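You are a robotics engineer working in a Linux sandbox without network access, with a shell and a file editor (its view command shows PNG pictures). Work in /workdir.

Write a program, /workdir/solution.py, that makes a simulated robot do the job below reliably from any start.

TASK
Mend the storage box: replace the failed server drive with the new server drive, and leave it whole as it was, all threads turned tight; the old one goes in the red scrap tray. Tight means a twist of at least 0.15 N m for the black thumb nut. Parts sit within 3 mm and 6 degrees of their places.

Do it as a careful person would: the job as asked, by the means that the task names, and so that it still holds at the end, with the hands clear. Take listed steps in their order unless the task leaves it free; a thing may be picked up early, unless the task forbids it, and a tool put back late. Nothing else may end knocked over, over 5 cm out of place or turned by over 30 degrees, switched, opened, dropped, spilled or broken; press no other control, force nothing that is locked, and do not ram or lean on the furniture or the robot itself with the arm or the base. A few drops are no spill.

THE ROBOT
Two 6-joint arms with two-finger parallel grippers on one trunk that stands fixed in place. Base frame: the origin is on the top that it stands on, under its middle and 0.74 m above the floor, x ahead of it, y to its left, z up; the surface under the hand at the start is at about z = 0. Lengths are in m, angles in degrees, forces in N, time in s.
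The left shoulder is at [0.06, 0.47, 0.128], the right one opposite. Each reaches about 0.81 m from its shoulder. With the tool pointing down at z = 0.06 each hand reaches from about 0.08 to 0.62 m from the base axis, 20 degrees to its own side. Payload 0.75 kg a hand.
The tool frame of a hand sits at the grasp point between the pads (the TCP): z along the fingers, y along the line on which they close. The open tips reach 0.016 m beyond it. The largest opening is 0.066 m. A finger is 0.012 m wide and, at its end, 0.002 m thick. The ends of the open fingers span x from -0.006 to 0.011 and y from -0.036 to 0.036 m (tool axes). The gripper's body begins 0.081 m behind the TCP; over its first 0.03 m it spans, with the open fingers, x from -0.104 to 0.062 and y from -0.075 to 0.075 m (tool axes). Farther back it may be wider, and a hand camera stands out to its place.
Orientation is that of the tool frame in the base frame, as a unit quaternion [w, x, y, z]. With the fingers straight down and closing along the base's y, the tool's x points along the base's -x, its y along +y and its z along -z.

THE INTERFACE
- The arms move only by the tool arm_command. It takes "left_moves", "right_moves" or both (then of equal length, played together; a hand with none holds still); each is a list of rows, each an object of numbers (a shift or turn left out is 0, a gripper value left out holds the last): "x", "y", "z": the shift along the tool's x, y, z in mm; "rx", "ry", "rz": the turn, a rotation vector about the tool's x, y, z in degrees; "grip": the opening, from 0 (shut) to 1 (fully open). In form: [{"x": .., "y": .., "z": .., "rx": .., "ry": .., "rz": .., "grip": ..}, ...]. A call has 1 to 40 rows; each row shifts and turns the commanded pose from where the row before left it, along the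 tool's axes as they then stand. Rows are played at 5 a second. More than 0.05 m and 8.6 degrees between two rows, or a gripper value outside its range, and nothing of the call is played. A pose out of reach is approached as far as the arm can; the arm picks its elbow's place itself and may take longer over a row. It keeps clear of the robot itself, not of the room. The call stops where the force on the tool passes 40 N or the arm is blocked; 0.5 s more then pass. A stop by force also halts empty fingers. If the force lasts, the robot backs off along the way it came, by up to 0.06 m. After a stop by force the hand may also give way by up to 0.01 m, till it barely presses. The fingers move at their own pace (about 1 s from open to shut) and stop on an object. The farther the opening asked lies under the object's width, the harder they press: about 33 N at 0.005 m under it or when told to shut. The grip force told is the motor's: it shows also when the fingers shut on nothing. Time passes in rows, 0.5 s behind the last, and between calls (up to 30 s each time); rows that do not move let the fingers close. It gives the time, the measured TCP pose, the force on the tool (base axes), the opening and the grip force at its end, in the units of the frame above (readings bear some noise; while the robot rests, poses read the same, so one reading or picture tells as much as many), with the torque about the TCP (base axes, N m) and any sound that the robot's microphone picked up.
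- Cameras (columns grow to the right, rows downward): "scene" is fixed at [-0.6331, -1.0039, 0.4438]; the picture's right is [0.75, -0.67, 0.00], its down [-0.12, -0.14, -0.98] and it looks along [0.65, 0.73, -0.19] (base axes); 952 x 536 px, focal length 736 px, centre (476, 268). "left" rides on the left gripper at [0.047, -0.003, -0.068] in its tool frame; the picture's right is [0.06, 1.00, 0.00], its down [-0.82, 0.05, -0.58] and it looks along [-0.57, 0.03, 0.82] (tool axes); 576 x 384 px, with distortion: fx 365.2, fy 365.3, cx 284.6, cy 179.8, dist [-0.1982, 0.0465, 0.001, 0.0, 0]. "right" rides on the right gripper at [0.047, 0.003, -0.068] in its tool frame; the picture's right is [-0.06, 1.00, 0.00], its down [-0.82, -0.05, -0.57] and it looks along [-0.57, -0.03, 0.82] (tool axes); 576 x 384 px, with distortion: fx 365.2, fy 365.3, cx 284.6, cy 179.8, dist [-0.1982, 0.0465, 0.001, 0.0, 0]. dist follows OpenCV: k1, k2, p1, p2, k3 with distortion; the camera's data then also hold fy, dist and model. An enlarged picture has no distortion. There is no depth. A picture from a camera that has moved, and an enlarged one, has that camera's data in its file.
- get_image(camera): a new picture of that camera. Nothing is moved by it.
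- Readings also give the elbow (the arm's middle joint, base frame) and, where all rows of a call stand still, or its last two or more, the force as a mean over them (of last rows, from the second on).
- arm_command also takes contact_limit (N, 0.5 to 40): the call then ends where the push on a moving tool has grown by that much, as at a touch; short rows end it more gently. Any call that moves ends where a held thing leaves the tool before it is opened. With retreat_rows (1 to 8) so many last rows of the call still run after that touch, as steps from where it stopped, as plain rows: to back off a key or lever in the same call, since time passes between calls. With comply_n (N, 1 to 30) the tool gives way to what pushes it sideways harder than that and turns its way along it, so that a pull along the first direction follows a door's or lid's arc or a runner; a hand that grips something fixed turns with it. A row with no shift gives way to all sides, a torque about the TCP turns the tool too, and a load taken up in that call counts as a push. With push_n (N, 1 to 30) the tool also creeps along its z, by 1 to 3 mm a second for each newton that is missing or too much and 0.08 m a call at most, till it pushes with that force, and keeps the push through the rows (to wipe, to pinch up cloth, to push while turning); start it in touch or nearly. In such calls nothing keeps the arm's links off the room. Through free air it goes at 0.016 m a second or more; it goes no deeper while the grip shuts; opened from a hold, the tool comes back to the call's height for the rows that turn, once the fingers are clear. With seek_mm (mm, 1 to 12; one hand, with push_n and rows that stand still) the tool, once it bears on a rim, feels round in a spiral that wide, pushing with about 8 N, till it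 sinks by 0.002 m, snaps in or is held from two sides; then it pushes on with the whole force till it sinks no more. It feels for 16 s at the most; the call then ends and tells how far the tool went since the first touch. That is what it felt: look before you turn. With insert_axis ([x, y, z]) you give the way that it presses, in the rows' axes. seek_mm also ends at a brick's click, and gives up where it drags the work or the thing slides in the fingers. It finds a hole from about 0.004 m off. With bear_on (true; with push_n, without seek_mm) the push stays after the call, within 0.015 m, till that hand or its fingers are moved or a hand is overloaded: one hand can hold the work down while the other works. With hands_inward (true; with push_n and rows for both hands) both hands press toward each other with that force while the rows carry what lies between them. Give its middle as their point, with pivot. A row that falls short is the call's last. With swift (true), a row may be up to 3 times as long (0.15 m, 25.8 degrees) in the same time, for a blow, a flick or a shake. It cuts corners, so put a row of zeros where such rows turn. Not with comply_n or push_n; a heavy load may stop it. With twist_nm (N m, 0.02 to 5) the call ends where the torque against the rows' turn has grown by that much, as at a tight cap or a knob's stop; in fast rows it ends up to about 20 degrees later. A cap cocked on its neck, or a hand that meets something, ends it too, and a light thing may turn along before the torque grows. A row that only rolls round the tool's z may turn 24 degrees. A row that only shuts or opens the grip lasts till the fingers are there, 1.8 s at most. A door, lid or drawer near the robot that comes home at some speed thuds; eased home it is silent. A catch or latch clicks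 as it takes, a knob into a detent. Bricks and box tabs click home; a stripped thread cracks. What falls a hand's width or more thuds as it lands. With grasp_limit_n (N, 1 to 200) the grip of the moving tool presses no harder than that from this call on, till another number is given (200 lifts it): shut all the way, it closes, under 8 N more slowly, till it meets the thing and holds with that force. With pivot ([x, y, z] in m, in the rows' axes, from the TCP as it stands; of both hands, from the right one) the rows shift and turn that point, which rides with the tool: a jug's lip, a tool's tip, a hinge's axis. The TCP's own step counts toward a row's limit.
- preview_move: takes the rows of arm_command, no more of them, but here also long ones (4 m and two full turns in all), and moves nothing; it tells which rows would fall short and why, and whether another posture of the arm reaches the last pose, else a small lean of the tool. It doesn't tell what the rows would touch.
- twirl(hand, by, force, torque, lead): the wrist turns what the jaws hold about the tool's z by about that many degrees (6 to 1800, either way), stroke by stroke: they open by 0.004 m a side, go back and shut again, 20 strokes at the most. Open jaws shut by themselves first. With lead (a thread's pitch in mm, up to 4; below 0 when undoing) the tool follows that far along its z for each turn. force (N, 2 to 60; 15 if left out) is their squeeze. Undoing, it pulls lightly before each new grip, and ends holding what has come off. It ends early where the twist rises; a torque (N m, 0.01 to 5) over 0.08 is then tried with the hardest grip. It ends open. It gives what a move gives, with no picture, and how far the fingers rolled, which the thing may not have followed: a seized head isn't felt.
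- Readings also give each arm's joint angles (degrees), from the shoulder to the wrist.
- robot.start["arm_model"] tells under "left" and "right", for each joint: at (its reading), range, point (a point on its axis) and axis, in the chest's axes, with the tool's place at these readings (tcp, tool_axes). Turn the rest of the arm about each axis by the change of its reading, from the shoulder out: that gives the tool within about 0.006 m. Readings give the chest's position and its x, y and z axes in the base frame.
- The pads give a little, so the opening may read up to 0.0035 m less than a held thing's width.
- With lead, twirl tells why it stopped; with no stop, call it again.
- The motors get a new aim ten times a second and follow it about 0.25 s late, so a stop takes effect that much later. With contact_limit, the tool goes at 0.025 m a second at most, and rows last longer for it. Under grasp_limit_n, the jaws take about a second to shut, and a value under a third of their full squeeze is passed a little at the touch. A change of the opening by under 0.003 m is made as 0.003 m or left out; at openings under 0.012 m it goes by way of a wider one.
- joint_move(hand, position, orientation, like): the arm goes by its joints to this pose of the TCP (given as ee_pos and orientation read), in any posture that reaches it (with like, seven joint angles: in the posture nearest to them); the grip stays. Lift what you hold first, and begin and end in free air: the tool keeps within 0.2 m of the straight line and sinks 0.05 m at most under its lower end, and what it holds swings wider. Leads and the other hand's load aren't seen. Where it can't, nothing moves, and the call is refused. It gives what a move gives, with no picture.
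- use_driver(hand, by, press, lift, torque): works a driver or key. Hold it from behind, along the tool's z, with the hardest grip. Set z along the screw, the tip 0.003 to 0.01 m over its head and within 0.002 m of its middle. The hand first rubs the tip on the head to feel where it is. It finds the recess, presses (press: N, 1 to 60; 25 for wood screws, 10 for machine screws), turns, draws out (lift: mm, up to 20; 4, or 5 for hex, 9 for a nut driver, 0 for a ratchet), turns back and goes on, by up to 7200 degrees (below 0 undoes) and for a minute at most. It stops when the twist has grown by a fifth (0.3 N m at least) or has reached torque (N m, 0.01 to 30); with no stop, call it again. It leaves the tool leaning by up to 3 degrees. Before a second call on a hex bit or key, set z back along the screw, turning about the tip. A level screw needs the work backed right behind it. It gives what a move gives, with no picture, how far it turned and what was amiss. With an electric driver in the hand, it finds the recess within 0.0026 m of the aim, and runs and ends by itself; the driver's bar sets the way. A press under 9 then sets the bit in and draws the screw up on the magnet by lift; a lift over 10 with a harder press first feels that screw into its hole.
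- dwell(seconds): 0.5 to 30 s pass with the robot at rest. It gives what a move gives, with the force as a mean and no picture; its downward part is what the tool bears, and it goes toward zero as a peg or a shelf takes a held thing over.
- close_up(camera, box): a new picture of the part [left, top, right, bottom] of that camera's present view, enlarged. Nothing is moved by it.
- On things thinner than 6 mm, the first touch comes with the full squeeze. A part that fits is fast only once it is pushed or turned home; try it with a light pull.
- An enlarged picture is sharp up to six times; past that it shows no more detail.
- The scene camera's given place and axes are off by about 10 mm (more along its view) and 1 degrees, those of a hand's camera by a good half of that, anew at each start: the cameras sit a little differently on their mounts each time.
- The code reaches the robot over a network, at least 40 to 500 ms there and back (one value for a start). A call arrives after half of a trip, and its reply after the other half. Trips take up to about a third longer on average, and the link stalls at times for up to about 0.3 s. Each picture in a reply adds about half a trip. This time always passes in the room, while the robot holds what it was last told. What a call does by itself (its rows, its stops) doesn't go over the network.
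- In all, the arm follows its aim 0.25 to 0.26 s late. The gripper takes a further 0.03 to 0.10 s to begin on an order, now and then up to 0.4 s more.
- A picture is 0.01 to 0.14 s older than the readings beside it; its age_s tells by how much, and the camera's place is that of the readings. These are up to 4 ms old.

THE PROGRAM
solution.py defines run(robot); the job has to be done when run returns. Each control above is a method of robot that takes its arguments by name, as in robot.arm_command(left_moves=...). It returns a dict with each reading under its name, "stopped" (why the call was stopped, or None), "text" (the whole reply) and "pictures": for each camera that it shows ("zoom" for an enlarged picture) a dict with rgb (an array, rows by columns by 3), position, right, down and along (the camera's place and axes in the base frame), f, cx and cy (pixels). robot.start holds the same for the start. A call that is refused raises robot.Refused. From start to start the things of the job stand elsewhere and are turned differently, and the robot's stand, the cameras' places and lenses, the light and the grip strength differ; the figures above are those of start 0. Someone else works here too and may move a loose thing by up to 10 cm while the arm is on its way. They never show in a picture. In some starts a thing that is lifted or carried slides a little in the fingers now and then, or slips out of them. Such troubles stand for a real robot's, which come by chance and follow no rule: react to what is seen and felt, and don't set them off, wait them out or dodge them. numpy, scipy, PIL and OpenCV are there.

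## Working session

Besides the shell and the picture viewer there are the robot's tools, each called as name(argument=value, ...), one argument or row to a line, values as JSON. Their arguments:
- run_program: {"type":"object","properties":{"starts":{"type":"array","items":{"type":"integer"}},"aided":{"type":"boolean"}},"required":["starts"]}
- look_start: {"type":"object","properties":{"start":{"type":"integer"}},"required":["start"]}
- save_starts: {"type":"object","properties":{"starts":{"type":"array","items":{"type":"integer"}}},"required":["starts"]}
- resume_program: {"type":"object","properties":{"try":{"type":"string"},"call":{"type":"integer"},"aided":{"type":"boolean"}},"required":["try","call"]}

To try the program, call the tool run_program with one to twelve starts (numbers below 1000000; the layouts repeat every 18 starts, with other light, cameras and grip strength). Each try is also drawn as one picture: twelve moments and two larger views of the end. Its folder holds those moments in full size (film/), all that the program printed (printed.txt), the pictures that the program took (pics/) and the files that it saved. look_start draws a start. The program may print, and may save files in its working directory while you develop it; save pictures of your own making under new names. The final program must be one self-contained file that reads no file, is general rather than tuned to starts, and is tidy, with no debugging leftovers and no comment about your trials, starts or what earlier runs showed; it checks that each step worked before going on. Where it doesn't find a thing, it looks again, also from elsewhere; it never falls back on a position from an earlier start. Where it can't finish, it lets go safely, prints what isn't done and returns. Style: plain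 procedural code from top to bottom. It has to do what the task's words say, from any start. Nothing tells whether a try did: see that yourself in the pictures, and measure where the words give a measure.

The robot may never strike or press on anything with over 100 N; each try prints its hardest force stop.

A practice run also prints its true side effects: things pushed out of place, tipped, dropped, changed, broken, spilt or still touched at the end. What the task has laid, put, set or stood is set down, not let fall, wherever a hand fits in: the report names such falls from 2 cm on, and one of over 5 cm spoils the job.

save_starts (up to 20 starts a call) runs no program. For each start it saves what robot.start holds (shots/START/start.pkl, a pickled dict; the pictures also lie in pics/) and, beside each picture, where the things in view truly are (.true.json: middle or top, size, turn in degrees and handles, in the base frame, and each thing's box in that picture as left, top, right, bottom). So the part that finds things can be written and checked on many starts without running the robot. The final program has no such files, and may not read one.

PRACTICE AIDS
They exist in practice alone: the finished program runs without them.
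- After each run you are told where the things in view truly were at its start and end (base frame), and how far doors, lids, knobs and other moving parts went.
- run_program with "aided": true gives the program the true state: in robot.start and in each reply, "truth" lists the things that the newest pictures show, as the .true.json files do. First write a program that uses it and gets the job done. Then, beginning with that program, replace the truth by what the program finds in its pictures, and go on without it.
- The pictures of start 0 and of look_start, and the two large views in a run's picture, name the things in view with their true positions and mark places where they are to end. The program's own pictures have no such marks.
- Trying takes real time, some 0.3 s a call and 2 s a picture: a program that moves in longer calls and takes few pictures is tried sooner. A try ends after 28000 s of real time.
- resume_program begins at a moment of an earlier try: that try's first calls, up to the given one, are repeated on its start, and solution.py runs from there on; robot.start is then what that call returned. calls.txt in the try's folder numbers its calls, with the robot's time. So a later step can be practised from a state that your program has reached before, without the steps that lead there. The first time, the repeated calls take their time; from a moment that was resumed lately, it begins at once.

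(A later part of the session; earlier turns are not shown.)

```bash
cd /workdir/dev; cat p4_filter.py p5_move.py p6_find.py
```

```text
# ---------------------------------------------------------------- the filter
# Its blocks: for each arm the joints' offsets, their slack, their sag and the camera's mounting;
# for each part a nudge of its pose, which is given relative to its owner (a part, a hand or the table).

def add_block(name, spread, mean=0.0):
    """Start a block of the filter afresh."""
    if name not in S["block"]:
        S["block"][name] = np.arange(len(S["x"]), len(S["x"]) + 6)
        S["x"], S["P"] = np.pad(S["x"], (0, 6)), np.pad(S["P"], (0, 6))
    k = S["block"][name]
    S["P"][k], S["P"][:, k], S["x"][k] = 0, 0, mean
    loosen(name, spread)


def loosen(name, spread):
    k = S["block"][name]
    S["P"][k, k] += np.square(spread)


def give(name, spread, centre=ORIGIN):
    """Allow for a part having moved by about the spread, in its owner's axes."""
    k, T = S["block"][name], S["parts"][name]["pose"]
    ways = np.array([offset(T, nudge(e, centre) @ T) for e in np.diag(spread) * 0.01]) * 100
    S["P"][np.ix_(k, k)] += ways.T @ ways


def value(name):
    return S["x"][S["block"][name]]


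def put(name, pose, spread, owner=None):
    """Enter a part at a pose relative to its owner."""
    add_block(name, spread)
    S["parts"][name] = {"pose": pose, "owner": owner}


def joint_error(hand, q):
    lever = np.sin(np.radians([0, q[1] + ELBOW_BEND, q[1] + q[2], 0, q[1] + q[2] + q[4], 0]))
    return value(hand + " offset") + value(hand + " slack") + value(hand + " sag") * lever


def where(name):
    """The believed pose of a part, of a hand, or of a hand's camera, in the base frame."""
    if name is None:
        return np.eye(4)
    if name in SIDE:
        q = S[name]["q"]
        return forward(name, q + joint_error(name, q))
    if name.endswith(" camera"):
        hand = name.split()[0]
        return where(hand) @ S[hand]["mount"] @ nudge(value(name))
    part = S["parts"][name]
    return where(part["owner"]) @ part["pose"] @ nudge(value(name))


def blocks_of(name):
    if name is None:
        return set()
    if name in SIDE:
        return {name + " offset", name + " slack", name + " sag"}
    return {name} | blocks_of(name.split()[0] if name.endswith(" camera") else S["parts"][name]["owner"])


def relative(base, name, centre=ORIGIN):
    """The pose of name in base's axes, and its derivative by the filter's state."""
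    T = inv(where(base)) @ where(name)
    J = np.zeros((6, len(S["x"])))
    for block in blocks_of(base) ^ blocks_of(name):
        for k in S["block"][block]:
            S["x"][k] += 1e-3
            J[:, k] = offset(T, inv(where(base)) @ where(name), centre) * 1e3
            S["x"][k] -= 1e-3
    return T, J


def absorb(base, name, centre, pose, info, pull=np.zeros(6)):
    """Take in a measurement of name in base's axes: a pose, its information and the fit's remaining pull."""
    before, P = S["x"].copy(), S["P"]
    for _ in range(3):
        T, J = relative(base, name, centre)
        gain = P @ J.T @ np.linalg.inv(np.eye(6) + info @ J @ P @ J.T)
        S["x"] = before + gain @ (pull + info @ (offset(T, pose, centre) + J @ (S["x"] - before)))
    P = P - gain @ info @ J @ P
    S["P"] = (P + P.T) / 2


def hand_to(name, owner, spread):
    """Give a part another owner, where it stands."""
    T, J = relative(owner, name)
    k = S["block"][name]
    change = np.eye(len(S["x"]))
    change[k] = J
    S["P"], S["x"][k] = change @ S["P"] @ change.T, 0
    S["parts"][name] = {"pose": T, "owner": owner}
    loosen(name, spread)


def mask_picture(pic):
    """Mark what the fingers hide and what glare has wiped out."""
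    hand = pic["hand"]
    glare = cv2.erode((pic["rgb"].min(2) > 248).astype(np.uint8), np.ones((5, 5)))
    pic["hidden"] = glare | finger_mask(pic, inv(where(hand + " camera")) @ where(hand), S[hand]["width"])


def picture(hand, box=None):
    if box is None:
        pic = dict(S["robot"].get_image(camera=hand)["pictures"][hand])
    else:
        pic = dict(S["robot"].close_up(camera=hand, box=[int(b) for b in box])["pictures"]["zoom"])
    pic.update(hand=hand, q=S[hand]["q"], eye=inv(where(hand + " camera")))
    mask_picture(pic)
    return pic


def measure(pic, name, edges_at, centre, least, each_way=0.0):
    """Match a model and, if enough of its edges show, also along each of its two axes, let the filter learn from it."""
    camera = pic["hand"] + " camera"
    T, J = relative(camera, name, centre)
    found = match(pic, edges_at, T, centre, 1.5 * J @ S["P"] @ J.T + np.diag(FIT_FLOOR**2 * 4))
    if found is None or found["score"] < least or found["each way"] < each_way:
        return None
    depth = np.r_[DEPTH_FLOOR * 1000 * (centre - inv(T)[:3, 3]), 0, 0, 0]
    soften = np.linalg.inv(np.eye(6) + found["info"] @ (np.diag(FIT_FLOOR**2) + np.outer(depth, depth)))
    absorb(camera, name, centre, found["pose"], soften @ found["info"], soften @ found["pull"])
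    return found


def see_fingers(pic):
    hand = pic["hand"]
    found = measure(pic, hand, lambda T: finger_edges(pic, T, S[hand]["width"]), ORIGIN, 0.6)
    mask_picture(pic)
    return found


def riders(name):
    """The parts that sit in their places on a part, or that a hand holds."""
    return [n for n, part in S["parts"].items() if part["owner"] == name]


def assembly(name):
    return MODEL[name] + [solid for n in riders(name) for solid in shifted(MODEL[n], inv(where(name)) @ where(n))]


def surroundings(hand, eye, name):
    """All that may hide a part from a hand's camera, or lie behind it."""
    others = [(MODEL[n], eye @ where(n)) for n, part in S["parts"].items() if name not in (n, part["owner"])]
    return others + [(gripper(S[OTHER[hand]]["width"]), eye @ where(OTHER[hand]))]


def see(pic, name, least=0.65):
    """Match a part, with all that sits in place on it, to a picture."""
    eye = inv(where(pic["hand"] + " camera"))
    solids, others = assembly(name), surroundings(pic["hand"], eye, name)
    points = visible_edges(pic, solids, eye @ where(name), others)[0]
    if len(points) < 12:
        return None
    loose = S["parts"][name]["owner"] is None and name != "chassis"
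    return measure(pic, name, lambda T: visible_edges(pic, solids, T, others), points.mean(0), least, 0.35 * loose)

# ---------------------------------------------------------------- moving the arms
# A joint only follows once its aim leads it by its dead band. For each arm the program keeps the joint
# readings q, the lead that the aim has at present, and the bands, which it learns on the way.

def read_pose(reply, hand):
    w, x, y, z = reply[hand + "_orientation"]
    return frame(reply[hand + "_ee_pos"], Rotation.from_quat([x, y, z, w]).as_matrix())


def note_joints(hand, q):
    """Each joint that has moved takes up its slack anew."""
    travel = np.abs(q - S[hand].get("q", q))
    moved = S["block"][hand + " slack"][travel > 0.12]
    S["P"][moved], S["P"][:, moved], S["x"][moved] = 0, 0, 0
    loosen(hand + " slack", SLACK * (travel > 0.12))
    loosen(hand + " offset", 0.06 * SLACK * np.sqrt(travel.max()))
    S[hand]["q"] = q


def take_reply(reply):
    """Note the readings of a reply; the rounded joint angles are refined with the tool's pose."""
    S["reply"] = reply
    for hand in SIDE:
        q = np.delete(np.array(reply[hand + "_joint angles"], float), 2)
        J = joint_jacobian(hand, q)
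        note_joints(hand, q + np.linalg.solve(J.T @ J + 2 * np.eye(6), J.T @ gap(read_pose(reply, hand), forward(hand, q))))
        S[hand]["width"] = reply[hand + "_gripper_width"]
    return reply


def begin(robot):
    S.clear()
    S.update(robot=robot, x=np.zeros(0), P=np.zeros((0, 0)), block={}, parts={}, heard="", seat=dict(SEAT), running={}, barred=[])
    S["fallen"] = {}  # the parts that have fallen, each with its width where it is pinched
    S["heights"] = np.full(level(0, CELL).shape[:2], HIGHEST, np.float32)
    for hand in SIDE:
        pic = robot.start["pictures"][hand]
        axes = Rotation.from_matrix(np.array([pic["right"], pic["down"], pic["along"]]).T).as_matrix()
        S[hand] = {"mount": inv(read_pose(robot.start, hand)) @ frame(pic["position"], axes), "lead": np.zeros(6),
                   "band": np.array([0.33, 0.5, 0.42, 0.18, 0.1, 0.36]), "doubt": np.array([np.diag([0.16, 0.01])] * 6)}
        add_block(hand + " offset", [1, 0.6, 0.8, 2.2, 2.2, 3])
        add_block(hand + " slack", SLACK)
        add_block(hand + " sag", [0, 0.2, 0.4, 0, 0.2, 0], [0, 0.1, 0.4, 0, 0.1, 0])
        add_block(hand + " camera", [2, 2, 5.5, 0.6, 0.6, 0.6])
    take_reply(robot.start)


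def readings_for(hand, T):
    """The joint readings at which the tool truly stands at T."""
    q = inverse(hand, T)
    return q - joint_error(hand, q)


def margin(hand, T):
    """By how many degrees a pose keeps off the nearest limit of a joint."""
    q = readings_for(hand, T)
    return min((q - JOINT_LOW).min(), (JOINT_HIGH - q).min())


def leaning_on(hand, force):
    """The lead of the joints that makes the tool push with a force."""
    return joint_jacobian(hand, S[hand]["q"])[:3].T @ force * (0.18 / np.pi) / STIFFNESS


def rows_through(hand, aims):
    poses = [forward(hand, q) for q in aims]
    return [dict(zip(("x", "y", "z", "rx", "ry", "rz"), offset(A, B).tolist())) for A, B in zip(poses, poses[1:])]


def width_of(name):
    return S["fallen"].get(name, GRIP[name]["width"])


def opening_for(name):
    return min(GRIP[name]["opening"] - GRIP[name]["width"] + width_of(name), FULL_OPENING)


def holding(hand, name):
    return S[hand]["width"] > 0.0005 and abs(S[hand]["width"] - width_of(name)) < (0.007 if name in S["fallen"] else 0.004)


def command(hand, rows, free=True, **options):
    """Send rows to an arm; tells whether they were stopped, which is a trouble if the way was meant to be free."""
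    stopped = take_reply(S["robot"].arm_command(**{hand + "_moves": rows}, **options))["stopped"]
    S["heard"] += S["reply"]["text"].partition("heard:")[2].partition("\n")[0]
    for arm in (S["left"], S["right"]) if stopped else ():
        arm["lead"] = np.zeros(6)
        arm["doubt"][:, 0, 0] += 0.1
    for name in riders(hand):
        if not holding(hand, name):
            T = where(name)
            put(name, flat(*T[:2, 3], heading(T), under(terrain(0, [name]), T[None, :3, 3])[0]), FIXED)
            S["fallen"][name] = GRIP[name]["width"]
            raise Trouble("the %s has slipped out of the fingers" % name)
    if stopped and free:
        raise Trouble("the %s arm was stopped: %s" % (hand, stopped))
    return bool(stopped)


def play(hand, path, opening=None, free=True, **options):
    """Run through a list of joint readings, leading each joint by its band; tells why it stopped, if it did."""
    arm = S[hand]
    aims, goal, way = [arm["q"] + arm["lead"]], arm["q"], np.zeros(6)
    for q in path:
        moves = np.abs(q - goal) > 0.03
        way, goal = np.where(moves, np.sign(q - goal), way), np.where(moves, q, goal)
        aims.append(goal + arm["band"] * way)
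    aims += [aims[-1], goal]
    rows = rows_through(hand, aims)
    if opening is not None:
        rows[0]["grip"] = opening / FULL_OPENING
    distance = np.abs(goal - arm["q"]).max()
    if command(hand, rows, free, **options):
        return S["reply"]["stopped"]
    arm["lead"] = goal - arm["q"]
    for j in range(6) if free else ():
        doubt = arm["doubt"][j]
        doubt += np.diag([0.001 + (0.015 * distance)**2, 0.00002 + (0.001 * distance)**2])
        if way[j]:
            sense = np.array([1, way[j]])
            gain = doubt @ sense / (sense @ doubt @ sense + 0.14**2)
            doubt -= np.outer(gain, sense @ doubt)
            bias, wider = gain * (goal[j] - arm["q"][j])
            arm["lead"][j] -= bias
            arm["band"][j] = np.clip(arm["band"][j] + wider, 0.03, 1.2)
    return None


def bear(hand, q, force):
    """Go over, bit by bit, to pushing upward with a force from the joint readings q."""
    aims = np.linspace(S[hand]["q"] + S[hand]["lead"], q + leaning_on(hand, [0, 0, force]), 4)
    return play(hand, aims[1:], free=False)


def line(hand, T, step=20.0, **options):
    """Move the tool along a straight line, step millimetres a row."""
    A = where(hand)
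    way = gap(T, A)
    n = int(np.clip(np.ceil(max(np.linalg.norm(way[:3]) / step, np.linalg.norm(way[3:]) / 6)), 1, 35))
    shares = np.arange(1, n + 1) / n
    if n > 1:
        shares = np.r_[0.3 / n, shares[:-1], 1 - 0.3 / n, 1]
    return play(hand, [readings_for(hand, between(A, T, s)) for s in shares], **options)


def swing(hand, poses, opening=None):
    """Move through free air by the joints, from pose to pose."""
    knots = [S[hand]["q"]] + [readings_for(hand, T) for T in poses]
    fine = np.vstack([np.linspace(a, b, 20) for a, b in zip(knots, knots[1:])])
    steps = [np.linalg.norm(gap(forward(hand, a), forward(hand, b)).reshape(2, 3), axis=1) for a, b in zip(fine, fine[1:])]
    rows = np.r_[0, np.cumsum((np.array(steps) / [28, 6.5]).max(1))]
    n = int(rows[-1]) + 2
    path = np.array([np.interp(np.r_[0.3, np.arange(1, n), n - 0.3, n] / n * rows[-1], rows, joint) for joint in fine.T]).T
    for part in np.array_split(path, len(path) // 36 + 1):
        play(hand, part, opening)


def settle(hand, goal, limits, point=ORIGIN, tries=8):
    """Bring a point of the tool within limits (base axes) of where the tool pose goal() has it."""
    arm = S[hand]
    for attempt in range(tries + 1):
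        now = where(hand) @ frame(point)
        miss = gap(goal() @ frame(point), now) / limits
        if np.abs(miss).max() < 1 or attempt == tries:
            return np.abs(miss).max()
        J = joint_jacobian(hand, arm["q"])
        J[:3] += np.cross(np.radians(J[3:].T), (now[:3, 3] - where(hand)[:3, 3]) * 1000).T
        J /= np.asarray(limits, float)[:, None]
        best = (np.inf, None)
        for used in itertools.product((0, 1), repeat=6):
            A = J * used
            step = np.linalg.solve(A.T @ A + 0.05 * np.eye(6), A.T @ miss)
            cost = np.sum((miss - A @ step)**2) + np.sum((0.1 * A)**2)
            if any(used) and cost < best[0]:
                best = (cost, step)
        play(hand, [arm["q"] + best[1] / max(1, np.abs(best[1]).max() / 2.5)])


def set_grip(hand, opening):
    command(hand, [{"grip": min(opening / FULL_OPENING, 1)}])


def roll(hand, turn, pause=0):
    """Turn the tool about its own axis, clockwise seen from above; gives the twist that it then bears."""
    n = int(np.ceil(abs(turn) / 22))
    command(hand, [{"rz": turn / n}] * n + [{"rz": 0}] * pause)
    return -read_pose(S["reply"], hand)[:3, 2] @ S["reply"][hand + "_torque"]


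# ---------------------------------------------------------------- finding things by their colours

def colours(pic):
    """Which pixels have which colour; the black fingers give the measure for cast and brightness."""
    if "colours" not in pic:
        smooth = cv2.GaussianBlur(pic["rgb"].astype(np.float32), (0, 0), 1.2)
        r, g, b = cv2.split(np.log((smooth + 6) / (S[pic["hand"]]["black"] + 6)))
        green, warm, bright = g - (r + b) / 2, r - b, np.exp((r + g + b) / 3)
        table = (green > 0.075) & (green < 0.35) & (np.abs(warm + 0.07) < 0.2) & (bright > 1.3)
        plain = (np.abs(warm) < 0.25) & ~table
        pic["colours"] = {"table": table, "dark": plain & (bright < 2.2), "light": plain & (bright > 2.6),
                          "red": (r - g > 0.4) & (g - b < 0.25), "orange": (r - g > 0.2) & (g - b > 0.25),
                          "blue": warm < -0.35, "grey": plain,
                          "bare": table & (green > 0.65 * np.percentile(np.r_[green[table], 0.15], 70))}
    return pic["colours"]


def count_colour(pics, points, colour):
    """For each point, how many pictures show it and how many of them show the colour there."""
    views, votes = np.zeros(points.shape[:-1], np.float32), np.zeros(points.shape[:-1], np.float32)
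    for pic in pics:
        u, seen = in_view(pic, apply(pic["eye"], points))
        views += seen
        votes += seen & colours(pic)[colour][u[..., 1].round().astype(int), u[..., 0].round().astype(int)]
    return views, votes


def level(z, cell):
    x, y = np.meshgrid(np.arange(AREA[0, 0], AREA[1, 0], cell), np.arange(AREA[0, 1], AREA[1, 1], cell))
    return np.dstack([x, y, np.full(x.shape, z)])


def patches(solids):
    """The coloured patches that solids show from above: colour, height, and points with weights for and against."""
    corners = np.vstack([bounds(solid) for solid in solids])
    x, y = np.meshgrid(*[np.arange(a - 0.016, b + 0.016, 0.002) for a, b in zip(corners.min(0)[:2], corners.max(0)[:2])])
    which = cast(solids, np.array([0, 0, 1000.0]), np.c_[x.ravel(), y.ravel(), np.full(x.size, -1000.0)])[1].reshape(x.shape)
    looks = [(solid[2], round(bounds(solid)[1, 2], 3)) for solid in solids]
    found = []
    for colour, z in sorted(set(looks)):
        own = np.array([look == (colour, z) for look in looks] + [False])[which]
        strange = np.array([look[0] != colour for look in looks] + [True])[which]
        inside, outside = [a & (cv2.dilate(b.astype(np.uint8), np.ones((15, 15))) > 0) for a, b in ((own, strange), (strange, own))]
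        if outside.any() and cv2.erode(own.astype(np.uint8), np.ones((2, 2))).sum() > 60:
            use = inside | outside
            found.append((colour, z, np.c_[x[use], y[use]], (inside / inside.sum() - outside / outside.sum())[use]))
    return found


def search(solids, pics, foot, cell=0.004):
    """The likeliest upright poses of the solids, standing at the height foot, each with its worth from 0 to 1."""
    layers = []
    for colour, z, points, weights in patches(solids):
        views, votes = count_colour(pics, level(foot + z, cell), colour)
        layers.append((votes / (views + min(2, len(pics) / 8)), points, weights))
    yaws, ground, worth = np.arange(-180, 0, 4), level(foot, cell), []
    for yaw in yaws:
        product = 1
        for shares, points, weights in layers:
            cells = np.round(points @ rot([0, 0, yaw])[:2, :2].T / cell).astype(int)
            half = np.abs(cells).max()
            kernel = np.zeros((2 * half + 1, 2 * half + 1), np.float32)
            np.add.at(kernel, (cells[:, 1] + half, cells[:, 0] + half), weights)
            product = product * np.maximum(cv2.filter2D(shares, -1, kernel), 0.02)
        worth.append(product**(1 / len(layers)))
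    worth, best = np.array(worth), []
    for _ in range(3):
        k, i, j = np.unravel_index(worth.argmax(), worth.shape)
        best.append((worth[k, i, j], flat(*ground[i, j, :2], yaws[k], foot)))
        alike = np.abs((yaws - yaws[k] + 90) % 180 - 90) < 30
        worth[alike[:, None, None] & (np.linalg.norm(ground - ground[i, j], axis=2) < 0.05)] = 0
    return best


def review(pics, name=None, least=0.7):
    """Go through earlier pictures with what is known now; gives the number of the part's edge points that matched."""
    matched = 0
    for pic in pics:
        note_joints(pic["hand"], pic["q"])
        found = name and see(pic, name, least)
        matched += found["count"] if found else 0
        pic["eye"] = inv(where(pic["hand"] + " camera"))
    take_reply(S["reply"])
    return matched


def shown(pic, name):
    """The share of a part that lies in a picture."""
    return in_view(pic, apply(pic["eye"] @ where(name), lattice(assembly(name), 0.02)))[1].mean()


def identify(name, pics, feet):
    """Enter a loose part at the pose, out of those that its colours suggest, at which its edges match best."""
    if name not in S["parts"]:
        put(name, flat(9, 9, -90), FIXED)
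    start = best = (40, S["x"], S["P"], S["parts"][name])
    last = where(name)
    taken = [where(n)[:3, 3] for n in S["parts"] if n != name and n.split()[0:2].count("drive") + (n in NUTS)]
    poses = sorted((found for foot in feet for found in search(assembly(name), pics, foot)), key=lambda found: -found[0])
    for worth, pose in poses[:5]:
        if worth < max(0.05, 0.5 * poses[0][0]) or any(np.linalg.norm(pose[:3, 3] - place) < 0.015 for place in taken):
            continue
        S["x"], S["P"] = start[1].copy(), start[2].copy()
        put(name, pose @ flat(0, 0, 180 * (pose[:3, 0] @ last[:3, 0] < 0)), [6, 6, 0.5, 0.2, 0.2, 4])
        matched = review(sorted(pics, key=lambda pic: -shown(pic, name)), name)
        if matched > best[0]:
            best = (matched, S["x"], S["P"], S["parts"][name])
    S["x"], S["P"], S["parts"][name] = best[1:]
    review(pics)
    return best is not start


def dark_share(name, side, pics):
    """How much of one of a drive's broad faces looks dark; the label is bright, the back is dark."""
    face = [[0.008 * side, y, z] for y in np.linspace(-0.02, 0.02, 5) for z in np.linspace(0.06, 0.085, 5)]
    facing = [pic for pic in pics if side * unit(inv(pic["eye"] @ where(name))[:3, 3])[0] > 0.25]
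    views, dark = count_colour(facing, apply(where(name), face), "dark")
    return (dark.sum() + 3) / (views.sum() + 5)


def survey_heights(pics, known):
    """The height up to which the room over each cell may be taken: a line of sight to the table proves room free."""
    heights = np.full(level(0, CELL).shape[:2], HIGHEST, np.float32)
    for z in np.linspace(HIGHEST - 0.02, 0, 14):
        (views, sure), (_, likely) = (count_colour(pics, level(z, CELL), colour) for colour in ("bare", "table"))
        heights[(sure >= np.clip(views / 3, 1, 2)) | (likely >= np.maximum(0.6 * views, 3))] = z
    heights[heights > 0.17] = HIGHEST  # the top of something tall and thin comes out too low
    heights = np.pad(cv2.medianBlur(heights, 3)[1:-1, 1:-1], 1, constant_values=HIGHEST)
    rows = np.flatnonzero((heights == 0).sum(1) > 20)
    heights[:rows[0] + 5] = heights[rows[-1] - 4:] = 0.001  # beside the table there is air, but nothing to stand on
    for hand in SIDE:  # an arm hides the table round its own foot
        out = np.linalg.norm(level(0, CELL)[..., :2] - shoulder(hand)[:2], axis=2)
        heights = np.minimum(heights, np.select([out < 0.07, out < 0.16], [0.17, 0.02], HIGHEST)).astype(np.float32)
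    for name, rim in known.items():
        covered = stamp(np.zeros_like(heights), MODEL[name], where(name))
        heights[widened(covered, rim) > 0] = 0
    return heights


def stamp(heights, solids, T):
    """Raise a map of heights to the solids."""
    for solid in solids:
        corners = apply(T, list(itertools.product(*bounds(solid).T)))
        cover = np.zeros_like(heights)
        hull = cv2.convexHull(np.round((corners[:, :2] - AREA[0]) / CELL).astype(np.int32))
        heights = np.maximum(heights, cv2.fillConvexPoly(cover, hull, float(corners[:, 2].max())))
    return heights


def widened(heights, rim):
    size = 2 * round(rim / CELL) + 1
    return cv2.dilate(heights, cv2.getStructuringElement(cv2.MORPH_ELLIPSE, (size, size)))
```

```bash
cd /workdir/dev; cat p7_plan.py p9_job.py
```

```text
# ---------------------------------------------------------------- planning ways, views, grasps and free spots

def arm_frames(hand, q):
    """The poses of the tool and of the forearm's end."""
    T = forward(hand, q)
    return T, frame(T[:3, 3] - HAND * T[:3, 2], rot([0, 0, -SIDE[hand] * q[0]]) @ rot([0, q[1] + q[2], 0]))


def terrain(rim, without=(), arm=None):
    """The heights of all that stands on the table, and of an arm that is in the way, widened by a rim."""
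    heights = S["heights"]
    for name in S["parts"]:
        if name not in without:
            heights = stamp(heights, MODEL[name], where(name))
    if arm:
        for solids, T in zip((GRIPPER, FOREARM_SHAPE), arm_frames(arm, inverse(arm, where(arm)))):
            heights = stamp(heights, solids, T)
    return widened(heights, rim)


def under(heights, points):
    cells = np.clip(np.round((points[:, :2] - AREA[0]) / CELL).astype(int), 0, np.array(heights.shape[::-1]) - 1)
    return heights[cells[:, 1], cells[:, 0]]


def room(hand, q, heights, load=GRIPPER_POINTS):
    """By how much each point of the forearm, and each given point of the tool, clears the heights."""
    tool, forearm = arm_frames(hand, q)
    points = np.vstack([apply(tool, load), apply(forearm, FOREARM_POINTS)])
    return points[:, 2] - under(heights, points)


def lifted(hand, T, height):
    """The pose raised toward a height, as far as the arm reaches."""
    rises = np.arange(height - T[2, 3], 0, -0.005)
    return next((raised(T, rise) for rise in rises if margin(hand, raised(T, rise)) > 0), T)


def load_of(hand):
    """Points that fill a gripper and what it holds, in the tool's axes."""
    return np.vstack([GRIPPER_POINTS] + [apply(inv(where(hand)) @ where(n), lattice(MODEL[n], 0.025)) for n in riders(hand)])


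def low_route(hand, goal):
    """Poses, from over the start to over the goal, that carry a part as low as the things under it allow; or None."""
    heights, load = terrain(0.025, riders(hand), OTHER[hand]), load_of(hand)
    direct = [forward(hand, q) for q in np.linspace(inverse(hand, where(hand)), inverse(hand, goal), 40)]
    bulges, best = np.minimum(1, 1.5 * np.sin(np.linspace(0, np.pi, 40))), (np.inf, None)
    for inward, turn in itertools.product((0, 0.05, 0.1, 0.2, -0.05), (0, 40, -40)):
        poses = []
        for T, bulge in zip(direct, bulges):
            out = (T[:3, 3] - shoulder(hand)) * [1, 1, 0]
            T = frame(-unit(out) * bulge * min(inward, np.linalg.norm(out) - 0.28)) @ T @ flat(0, 0, turn * bulge)
            poses.append(raised(T, 0.03 + (under(heights, apply(T, load)) - apply(T, load)[:, 2]).max()))
        needed = np.array([T[2, 3] for T in poses])
        needed[[0, -1]] = np.maximum(needed[[0, -1]], [where(hand)[2, 3], goal[2, 3]])
        steps = [0] + [np.linalg.norm(gap(A, B) * [1, 1, 0, 2, 2, 2]) / 1000 for A, B in zip(poses, poses[1:])]
        along = np.cumsum(steps)
        z = (needed - 1.3 * np.maximum(np.abs(along - along[:, None]) - max(steps), 0)).max(1)
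        poses = [raised(T, height - T[2, 3]) for T, height in zip(poses, z)]
        cost = z**2 @ steps
        if cost < best[0] and all(margin(hand, T) > 1 and room(hand, inverse(hand, T), heights, load).min() > 0.02 for T in poses):
            best = (cost, poses)
    return best[1]


def route(hand, goal, rim=0.02):
    """Poses, from over the start to over the goal, through which the arm can swing freely; None if there are none."""
    low = riders(hand) and low_route(hand, goal)
    if low:
        return low
    heights, load = terrain(rim, riders(hand), OTHER[hand]), load_of(hand)
    levels = np.arange(0.13 + load[:, 2].max(), 0.42, 0.02)
    ends = [[inverse(hand, lifted(hand, T, height)) for T in (where(hand), goal)] for height in levels]
    rng, best = np.random.default_rng(0), (np.inf, 0, np.zeros((2, 3)), [], 0.0)
    for attempt in range(250):
        k, detours = attempt, best[2]
        if attempt >= len(levels):
            k = np.clip(best[1] + rng.integers(-1, 2), 0, len(levels) - 1)
            detours = detours + rng.normal(size=(2, 3)) * [0.03, 0.03, 20] * rng.random() * 2
        way = list(np.linspace(*ends[k], 4))
        for i, (x, y, turn) in enumerate(detours, 1):
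            T = forward(hand, way[i])
            T = frame([x, y, max(levels[k] - T[2, 3], 0)]) @ T @ flat(0, 0, turn)
            way[i] = np.clip(inverse(hand, T), JOINT_LOW + 6, JOINT_HIGH - 6)
        free = np.array([room(hand, q, heights, load) for a, b in zip(way, way[1:]) for q in np.linspace(a, b, 10)])
        lack = np.maximum(0.02 - free, 0).sum()
        if lack < best[0]:
            best = (lack, k, detours, way, free.min())
        if lack == 0 or attempt > 40 and best[4] > 0:
            return [forward(hand, q) for q in best[3]]
    return route(hand, goal, 0.005) if rim > 0.005 else None


def travel(hand, goal, opening=None):
    """Go up, over all that is in the way, and down to a pose in free air."""
    step = gap(goal, where(hand))
    if np.linalg.norm(step[:2]) < 15 and np.linalg.norm(step[3:]) < 10:
        return line(hand, goal, opening=opening)
    poses = route(hand, goal)
    if not poses:
        raise Trouble("the %s arm has no free way" % hand)
    if poses[0][2, 3] - where(hand)[2, 3] > 0.003:
        line(hand, poses[0])
    swing(hand, poses[1:], opening)
    if np.linalg.norm(gap(where(hand), goal)[:3]) > 10:
        line(hand, goal)
    if np.linalg.norm(gap(where(hand), goal)[:3]) > 25:
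        raise Trouble("the %s arm falls short" % hand)


def upright(hand, place, turn):
    """The tool straight down at a place, with the wrist turned so far from its middle."""
    out = np.asarray(place) - shoulder(hand)
    return downward(place, np.degrees(np.arctan2(out[1], out[0])) + turn)


def rest_pose(hand):
    return upright(hand, [0.26, 0.46 * SIDE[hand], 0.32], 0)


def park(hand):
    """Draw a hand back; if the other arm bars its way, that goes first."""
    if np.linalg.norm(gap(where(hand), rest_pose(hand))[:3]) > 30:
        if not riders(OTHER[hand]) and not route(hand, rest_pose(hand)):
            travel(OTHER[hand], rest_pose(OTHER[hand]), FULL_OPENING)
        travel(hand, rest_pose(hand), FULL_OPENING)


def viewpoints(hand, target, distance, leans):
    """The poses in free air from which a hand's camera looks at a point."""
    heights, poses = terrain(0.04, arm=OTHER[hand]), []
    for yaw, lean, farther in itertools.product(range(0, 360, 20), leans, (0, 0.07)):
        T = downward(ORIGIN, yaw, lean)
        T[:3, 3] = target - apply(T @ S[hand]["mount"], np.array([0, -0.17, 1]) * (distance + farther))
        if margin(hand, T) > 3 and room(hand, inverse(hand, T), heights).min() > 0.03 and T[2, 3] > 0.15:
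            poses.append(T)
    return poses


def edges_from(hand, T, name):
    """How many edge points of a part the hand's camera would show from a tool pose."""
    eye = inv(T @ S[hand]["mount"])
    return visible_edges(S[hand]["lens"], assembly(name), eye @ where(name), surroundings(hand, eye, name))[3].sum()


def holds(name, spare=False):
    """The ways to hold a part, as tool poses in its frame, each with its drawback; spare ones are for tight corners."""
    grip = GRIP[name]
    leans, shifts = ((0, 15, -15, 30, -30), (0, grip["aside"], -grip["aside"])) if spare else (grip["leans"], (0,))
    return [(downward([shift, 0, grip["height"] - PAD], turn, lean) @ frame([0, 0, -PAD]), abs(lean) / 4 + 100 * abs(shift))
            for shift in set(shifts) for lean in leans for turn in grip["turns"]]


def obstacles(name, rim, extra=()):
    """What the gripper has to clear at a part: where that stands on the table, and where it sits in the box."""
    maps = [terrain(0, without) for without in ([name], [name, "chassis"] + riders("chassis"))]
    maps = [widened(stamp(heights, extra, where("tray")), rim) for heights in maps]
    return [np.where(heights > 0.002, heights, -1) for heights in maps]


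def pinches(name):
    """The ways to pinch a fallen part: tool poses in its frame, each with the part's width there and the open gripper's points."""
    found = []
    for point, turn, width in PINCHES[name]:
        points = lattice(gripper(min(width + 18, 66) / 1000), 0.01)
        for lean, back in itertools.product(range(0, 360, 9), (0, 180)):
            hold = frame(np.array(point) / 1000, rot(turn) @ rot([0, lean, 0])) @ flat(0, 0, back, -PAD) @ frame([-0.002, 0, 0])
            if apart(apply(hold, points), MODEL[name], np.eye(4)) > 0.001:
                found.append((hold, width / 1000, points))
    return found


def headroom(T, heights=None, points=GRIPPER_POINTS):
    """By how much a gripper at T clears the heights, or the bare table; its far parts are given more room."""
    placed = apply(T, points)
    return (placed[:, 2] + 0.05 * (points[:, 2] - 0.016) - (0 if heights is None else under(heights, placed))).min()


def stance(name, hold):
    """How a part in this hold is best let go on the table, and its worth: most if it gets upright, else less the lower its top.

    Where the gripper would meet the table, the part is let go leaning by as much as it rights itself.
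    """
    if name not in S["fallen"]:
        return 1, np.eye(4)
    best = (-2, resting(name, rot(tipping(-hold[:3, 2]))))
    for up in [np.array([0, 0, 1.0]), np.array([0, 0, -1.0])] + [rot([0, 0, turn])[0] for turn in SIDES[name]]:
        R = rot(tipping(up))
        ease_off = unit(tipping(-(R @ hold[:3, :3])[:, 2]))
        for lean in range(0, 1 + (TOPPLE[name] if up[2] > 0 else 15 * (name in NUTS)), 5):
            pose = resting(name, rot(lean * ease_off) @ R)
            if headroom(pose @ hold) > -0.001 and (pose @ hold)[2, 2] < -0.05:
                best = max(best, (up[2] - lean / 200 - (pose @ hold)[2, 2] / 5, pose), key=lambda found: found[0])
                break
    return best


def ease(hand, name, pose, hold, maps, lift=0.05):
    """How easily a hand holds a part at a pose and lifts it from there, up to 15; at 0 it only just can."""
    T, in_box = pose @ hold, pose[2, 3] > 0.012 and name not in S["fallen"]
    reach = min(margin(hand, T), margin(hand, raised(T, GRIP[name]["lift"] if in_box else lift)), margin(hand, backed(name, T, 0.04)), 15)
    return reach if reach < 0 else min(reach, 1000 * room(hand, inverse(hand, T), maps[int(in_box)], OPEN_POINTS[name]).min())


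def backed(name, T, distance):
    """The tool pose from which the hand comes in to a part: straight above, or along the fingers to a fallen one."""
    return T @ frame([0, 0, -distance]) if name in S["fallen"] else raised(T, distance)


def reaching(name, poses, points):
    """The hand that best reaches these tool poses at a fallen part, and how easily, up to 15; at 0 the gripper's points don't fit."""
    placed, heights = np.vstack([apply(T, points) for T in poses]), terrain(0.01, [name])
    if headroom(poses[0], S["heights"], points) < -0.001 or any(apart(placed, MODEL[n], where(n)) < 0.002 for n in S["parts"] if n != name):
        return 0, None
    return max((min(min(margin(hand, T), 1000 * room(hand, inverse(hand, T), heights, points[:0]).min(), 15) for T in poses), hand)
               for hand in SIDE)


def choose_pinch(name):
    """The hand, hold and width with which a fallen part is taken best, so as to set it down nearer to upright; or None."""
    best = (-np.inf, None)
    for hold, width, points in pinches(name):
        T = where(name) @ hold
        reach, hand = reaching(name, (T, backed(name, T, 0.04), raised(T, 0.04)), points) if headroom(T) > -0.01 else (0, None)
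        if reach > 1:
            worth = stance(name, hold)[0] - T[2, 2] / 10 - 3 * np.linalg.norm(apply(hold, [0, 0, PAD]) - centre_of(name)) + reach / 100
            best = max(best, (worth, (hand, hold, width)), key=lambda found: found[0])
    return best[1]


def choose_drag(name):
    """The hand, the pose of its shut fingertips on a part that lies tight, and the way along which to draw it out; or None."""
    corners = apply(where(name), corners_of(name))
    top, space = np.r_[corners.mean(0)[:2], corners[:, 2].max()], distances(terrain(0, [name]) > corners[:, 2].min() + 0.004)
    ways = [length * rot([0, 0, turn])[0] for length in (0.03, 0.06) for turn in range(0, 360, 15)]
    way = max(ways, key=lambda way: under(space, top + np.outer(np.linspace(0.1, 1, 10), way)).sum())
    shut, best = lattice(gripper(0), 0.01), (1, None)
    for lean, yaw, turn in itertools.product((0, 15, 30, 45), range(0, 360, 30), (0, 90, 180)):
        T = downward(top, yaw, lean) @ flat(0, 0, turn) @ frame([-0.003, 0, -0.016])
        reach, hand = reaching(name, (T, frame(way) @ T, backed(name, T, 0.04)), shut)
        best = max(best, (reach - lean / 5, (hand, T, way)), key=lambda found: found[0])
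    return best[1]


def distances(taken):
    return cv2.distanceTransform((~taken).astype(np.uint8), cv2.DIST_L2, 5) * CELL


def bare_places(hand, name):
    """The places on the table that a hand reaches, the roomiest first, and a map of how much bare table is round each."""
    heights, places = terrain(0, [name]), level(0, 0.02).reshape(-1, 3)
    space, clear = distances(heights > 0), distances(heights > 0.06)
    reach = np.linalg.norm(places[:, :2] - shoulder(hand)[:2], axis=1)
    worth = np.minimum(under(clear, places), 0.2) + np.minimum(under(space, places), 0.14) / 2
    worth -= np.linalg.norm(places - where("chassis")[:3, 3], axis=1) / 20 + np.maximum(np.abs(reach - 0.39) - 0.08, 0)
    good = (reach > 0.26) & (reach < 0.56) & (places[:, 0] > 0.05) & (under(space, places) > 0.025)
    return places[good][np.argsort(-worth[good])], space


def spots_for(hand, name, hold, goals, rim, least):
    """Poses with a rim of bare table round them, the roomiest first, at which a hand can set down a part in this hold.

    With goals, only those from which a hand can take the part on to one of them.
    """
    (places, space), corners, lie = bare_places(hand, name), lattice(MODEL[name], 0.02), stance(name, hold)[1]
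    maps, near = obstacles(name, 0.01 + rim / 2, FULL_TRAY), obstacles(name, 0.01)
    onward = [(taker, way) for taker in SIDE for way, _ in holds(name)
              if any(ease(taker, name, goal, way, near) > least for goal in goals)]
    for place, yaw in itertools.product(places[under(space, places) > rim], range(0, 360, 30)):
        pose = flat(*place[:2], yaw) @ lie
        if (under(space, apply(pose, corners)).min() > rim and ease(hand, name, pose, hold, maps, 0.12) > least
                and (not goals or any(ease(taker, name, pose, way, maps, 0.12) > least for taker, way in onward))):
            yield pose


def free_spot(hand, name, goals=()):
    """A pose on the bare table to which a hand can carry the part that it holds."""
    hold, barred = inv(where(name)) @ where(hand), []
    for rim, least in MARGINS:
        for pose in spots_for(hand, name, hold, goals, rim, least):
            if all(np.linalg.norm(gap(pose, tried) / [80, 80, 80, 45, 45, 45]) > 1 for tried in barred):
                if route(hand, raised(pose, 0.04) @ hold):
                    return pose
                barred.append(pose)
                if len(barred) % 5 == 0:
                    break
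    raise Trouble("there is no free spot for the " + name)


def choose_grasp(name, pose, goals=()):
    """The best hand and hold for taking a part from a pose to one of the goals, with that goal; None if there is none.

    Without goals, a hand is the better the more room it has for laying the part down.
    """
    def elbow_room(hand):
        counts = [len(list(itertools.islice(spots_for(hand, name, holds(name)[0][0], (), *margins), 50))) for margins in MARGINS]
        return 2 * np.log(np.array(counts) + 0.1).sum()

    bonus = {hand: 0 if goals else elbow_room(hand) for hand in SIDE}
    for rim, spare in ((0.015, False), (0.01, False), (0.01, True), (0.005, False), (0.005, True)):
        maps, best = obstacles(name, rim), (-np.inf, None)
        for hand, (hold, drawback) in itertools.product(SIDE, holds(name, spare and not goals and pose[2, 3] < 0.012)):
            start = ease(hand, name, pose, hold, maps)
            for goal in (goals or [pose]) if start > 1 and (hand, name, S["parts"][name]["owner"]) not in S["barred"] else ():
                least = min(start, ease(hand, name, goal, hold, maps))
                worth = least - drawback - np.linalg.norm(pose[:3, 3] - shoulder(hand)) + bonus[hand]
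                if least > 1 and worth > best[0]:
                    best = (worth, (hand, hold, goal))
        if best[1]:
            return best[1]
    return None


def apart(points, solids, T):
    """The least distance between points and the solids at T."""
    local = apply(inv(T), points)
    return min(np.linalg.norm(local - np.clip(local, *bounds(solid)), axis=1).min() for solid in solids)


def run_up(T):
    """The poses through which a leaning tool comes in over the pose T."""
    return [raised(T, 0.015) @ frame([0, 0, -back]) for back in (0.12, 0.06, 0)]


def pressing_pose(hand):
    """Where a hand's shut fingertips best hold the box down, on a sound drive or an end wall, while the other hand pulls."""
    shut, pulled = lattice(gripper(0), 0.015), S["seat"]["old drive"][0, 3]
    maps = [terrain(0.01, arm=OTHER[hand])] + [terrain(0.005)] * 2
    tool, forearm = arm_frames(OTHER[hand], inverse(OTHER[hand], where(OTHER[hand])))
    busy = [(gripper(0.015), tool), (gripper(0.015), raised(tool, 0.035)), (FOREARM_SHAPE, forearm)]
    ledges = [(SEAT[bay][0, 3], 0.116, 0.016, (45, 60), range(0, 360, 15)) for bay in BAYS if bay in S["parts"]]
    ledges += [(0.108 * s, 0.0705, 0.006, (60, 70), range(90 * s + 30, 90 * s + 151, 15)) for s in BOTH]
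    best = (0, None)
    for (x, z, tip, leans, yaws), y in itertools.product(ledges, (-0.024, 0, 0.024)):
        leverage = min(min((0.18 + s * x) / (0.11 + s * pulled) for s in BOTH), (0.085 - abs(y)) / 0.052, 1.25)
        for yaw, lean, turn in itertools.product(yaws, leans, range(0, 360, 90)):
            T = where("chassis") @ downward([x, y, z], yaw, lean) @ flat(0, 0, turn) @ frame([-0.003, 0, -tip])
            way = run_up(T)
            reach = margin(hand, T) > 2 and min(margin(hand, pose) for pose in way)
            if reach > 2 and all(room(hand, inverse(hand, pose), heights, shut).min() > 0 for pose, heights in zip(way, maps)):
                own = [apply(pose, shut) for pose in way] + [apply(arm_frames(hand, inverse(hand, T))[1], FOREARM_POINTS)]
                free = min(apart(np.vstack(own), solids, pose) for solids, pose in busy)
                worth = 40 * leverage + 500 * min(free, 0.03) + min(reach, 12) / 2
                if free > 0.006 and worth > best[0]:
                    best = (worth, T)
                    trace('press', 'lev %.2f free %.3f reach %.0f yaw %d lean %d turn %d x %d y %d' % (leverage, free, reach, yaw, lean, turn, x * 1000, y * 1000))
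    return best[1]


def get_ready():
    """Raise the hands, and learn how each camera sees its own fingers."""
    for hand in SIDE:
        line(hand, raised(where(hand), max(0.32 - where(hand)[2, 3], 0.005)))
        swing(hand, [rest_pose(hand)])
    for hand in SIDE:
        for opening in (0.03, FULL_OPENING):
            set_grip(hand, opening)
            pic = picture(hand)
            see_fingers(pic)
        if pic["rgb"].std() < 5:
            raise Trouble("the %s camera shows nothing" % hand)
        S[hand]["lens"] = dict(pic, hidden=finger_mask(pic, pic["eye"] @ where(hand), FULL_OPENING))
        S[hand]["black"] = np.median(pic["rgb"][S[hand]["lens"]["hidden"] > 0], 0).astype(np.float32)


def find_things():
    """Find the box, the tray and the new drive, and map what else stands on the table."""
    put("chassis", flat(9, 9, -90), FIXED)
    for name in ("hood",) + NUTS:
        put(name, SEAT[name], SEATED, "chassis")
    pics, missing = [], {"chassis": 0, "tray": 0, "new drive": 0.004}
    for shift in (0, 0.04, -0.04):
        pics += survey(shift)
        missing = {name: foot for name, foot in missing.items() if not identify(name, pics, (foot,))}
        if not missing:
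            break
    else:
        raise Trouble("can't find: " + ", ".join(missing))
    S["survey"] = pics[:]
    put("holder", raised(where("new drive"), -0.004), FIXED)
    S["heights"] = survey_heights(pics, {"chassis": 0.04, "tray": 0.02, "holder": 0.03})
    find_label(pics)
    close = []
    for hand in ["left"] * 3 + ["right"] * 3:
        for pic in look_at(hand, "chassis", close):
            see(pic, "chassis", 0.7)
            close.append(pic)


def uncover(*names):
    for name in names:
        put(name, SEAT[name], SEATED, "chassis")


def free_hands():
    """Set down whatever a hand still holds, and draw both hands back."""
    for hand in sorted(SIDE, key=lambda hand: len(riders(hand))):
        for name in riders(hand):
            lay_aside(hand, name)
        if S[hand]["width"] < 0.06:
            set_grip(hand, S[hand]["width"] + 0.008)
        park(hand)


STEPS = [("getting ready", get_ready), ("finding the things", find_things),
         ("undoing the left nut", unscrew, "left nut"), ("undoing the right nut", unscrew, "right nut"),
         ("taking off the hood", take_off, "hood"), ("", uncover, "bridge", "bar", *BAYS),
         ("taking off the fan bridge", take_off, "bridge"), ("taking off the clamp bar", take_off, "bar"),
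         ("finding the failed drive", find_failed_drive), ("scrapping the failed drive", scrap_old_drive),
         ("fitting the new drive", fit_new_drive), ("putting on the clamp bar", put_on, "bar"),
         ("putting on the fan bridge", put_on, "bridge"), ("putting on the hood", put_on, "hood"),
         ("tightening the left nut", screw_on, "left nut"), ("tightening the right nut", screw_on, "right nut"),
         ("drawing back the hands", free_hands)]


def attempt(step, *args):
    """Do a step, starting it over with free hands after a trouble; tells whether it got done."""
    for again in range(6):
        try:
            if again:
                free_hands()
                for name in list(S["fallen"]):
                    recover(name)
                    del S["fallen"][name]
                    if name == "new drive" and not S["parts"][name]["owner"]:
                        find_label([])
            step(*args)
            return True
        except (Trouble, S["robot"].Refused) as trouble:
            print("Trouble:", trouble)
    return False


def run(robot):
    begin(robot)
    for k, (title, step, *args) in enumerate(STEPS):
        if not attempt(step, *args):
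            attempt(free_hands)
            print("Not done:", ", ".join(title for title, *_ in STEPS[k:] if title))
            return
    print("The box is mended.")
```

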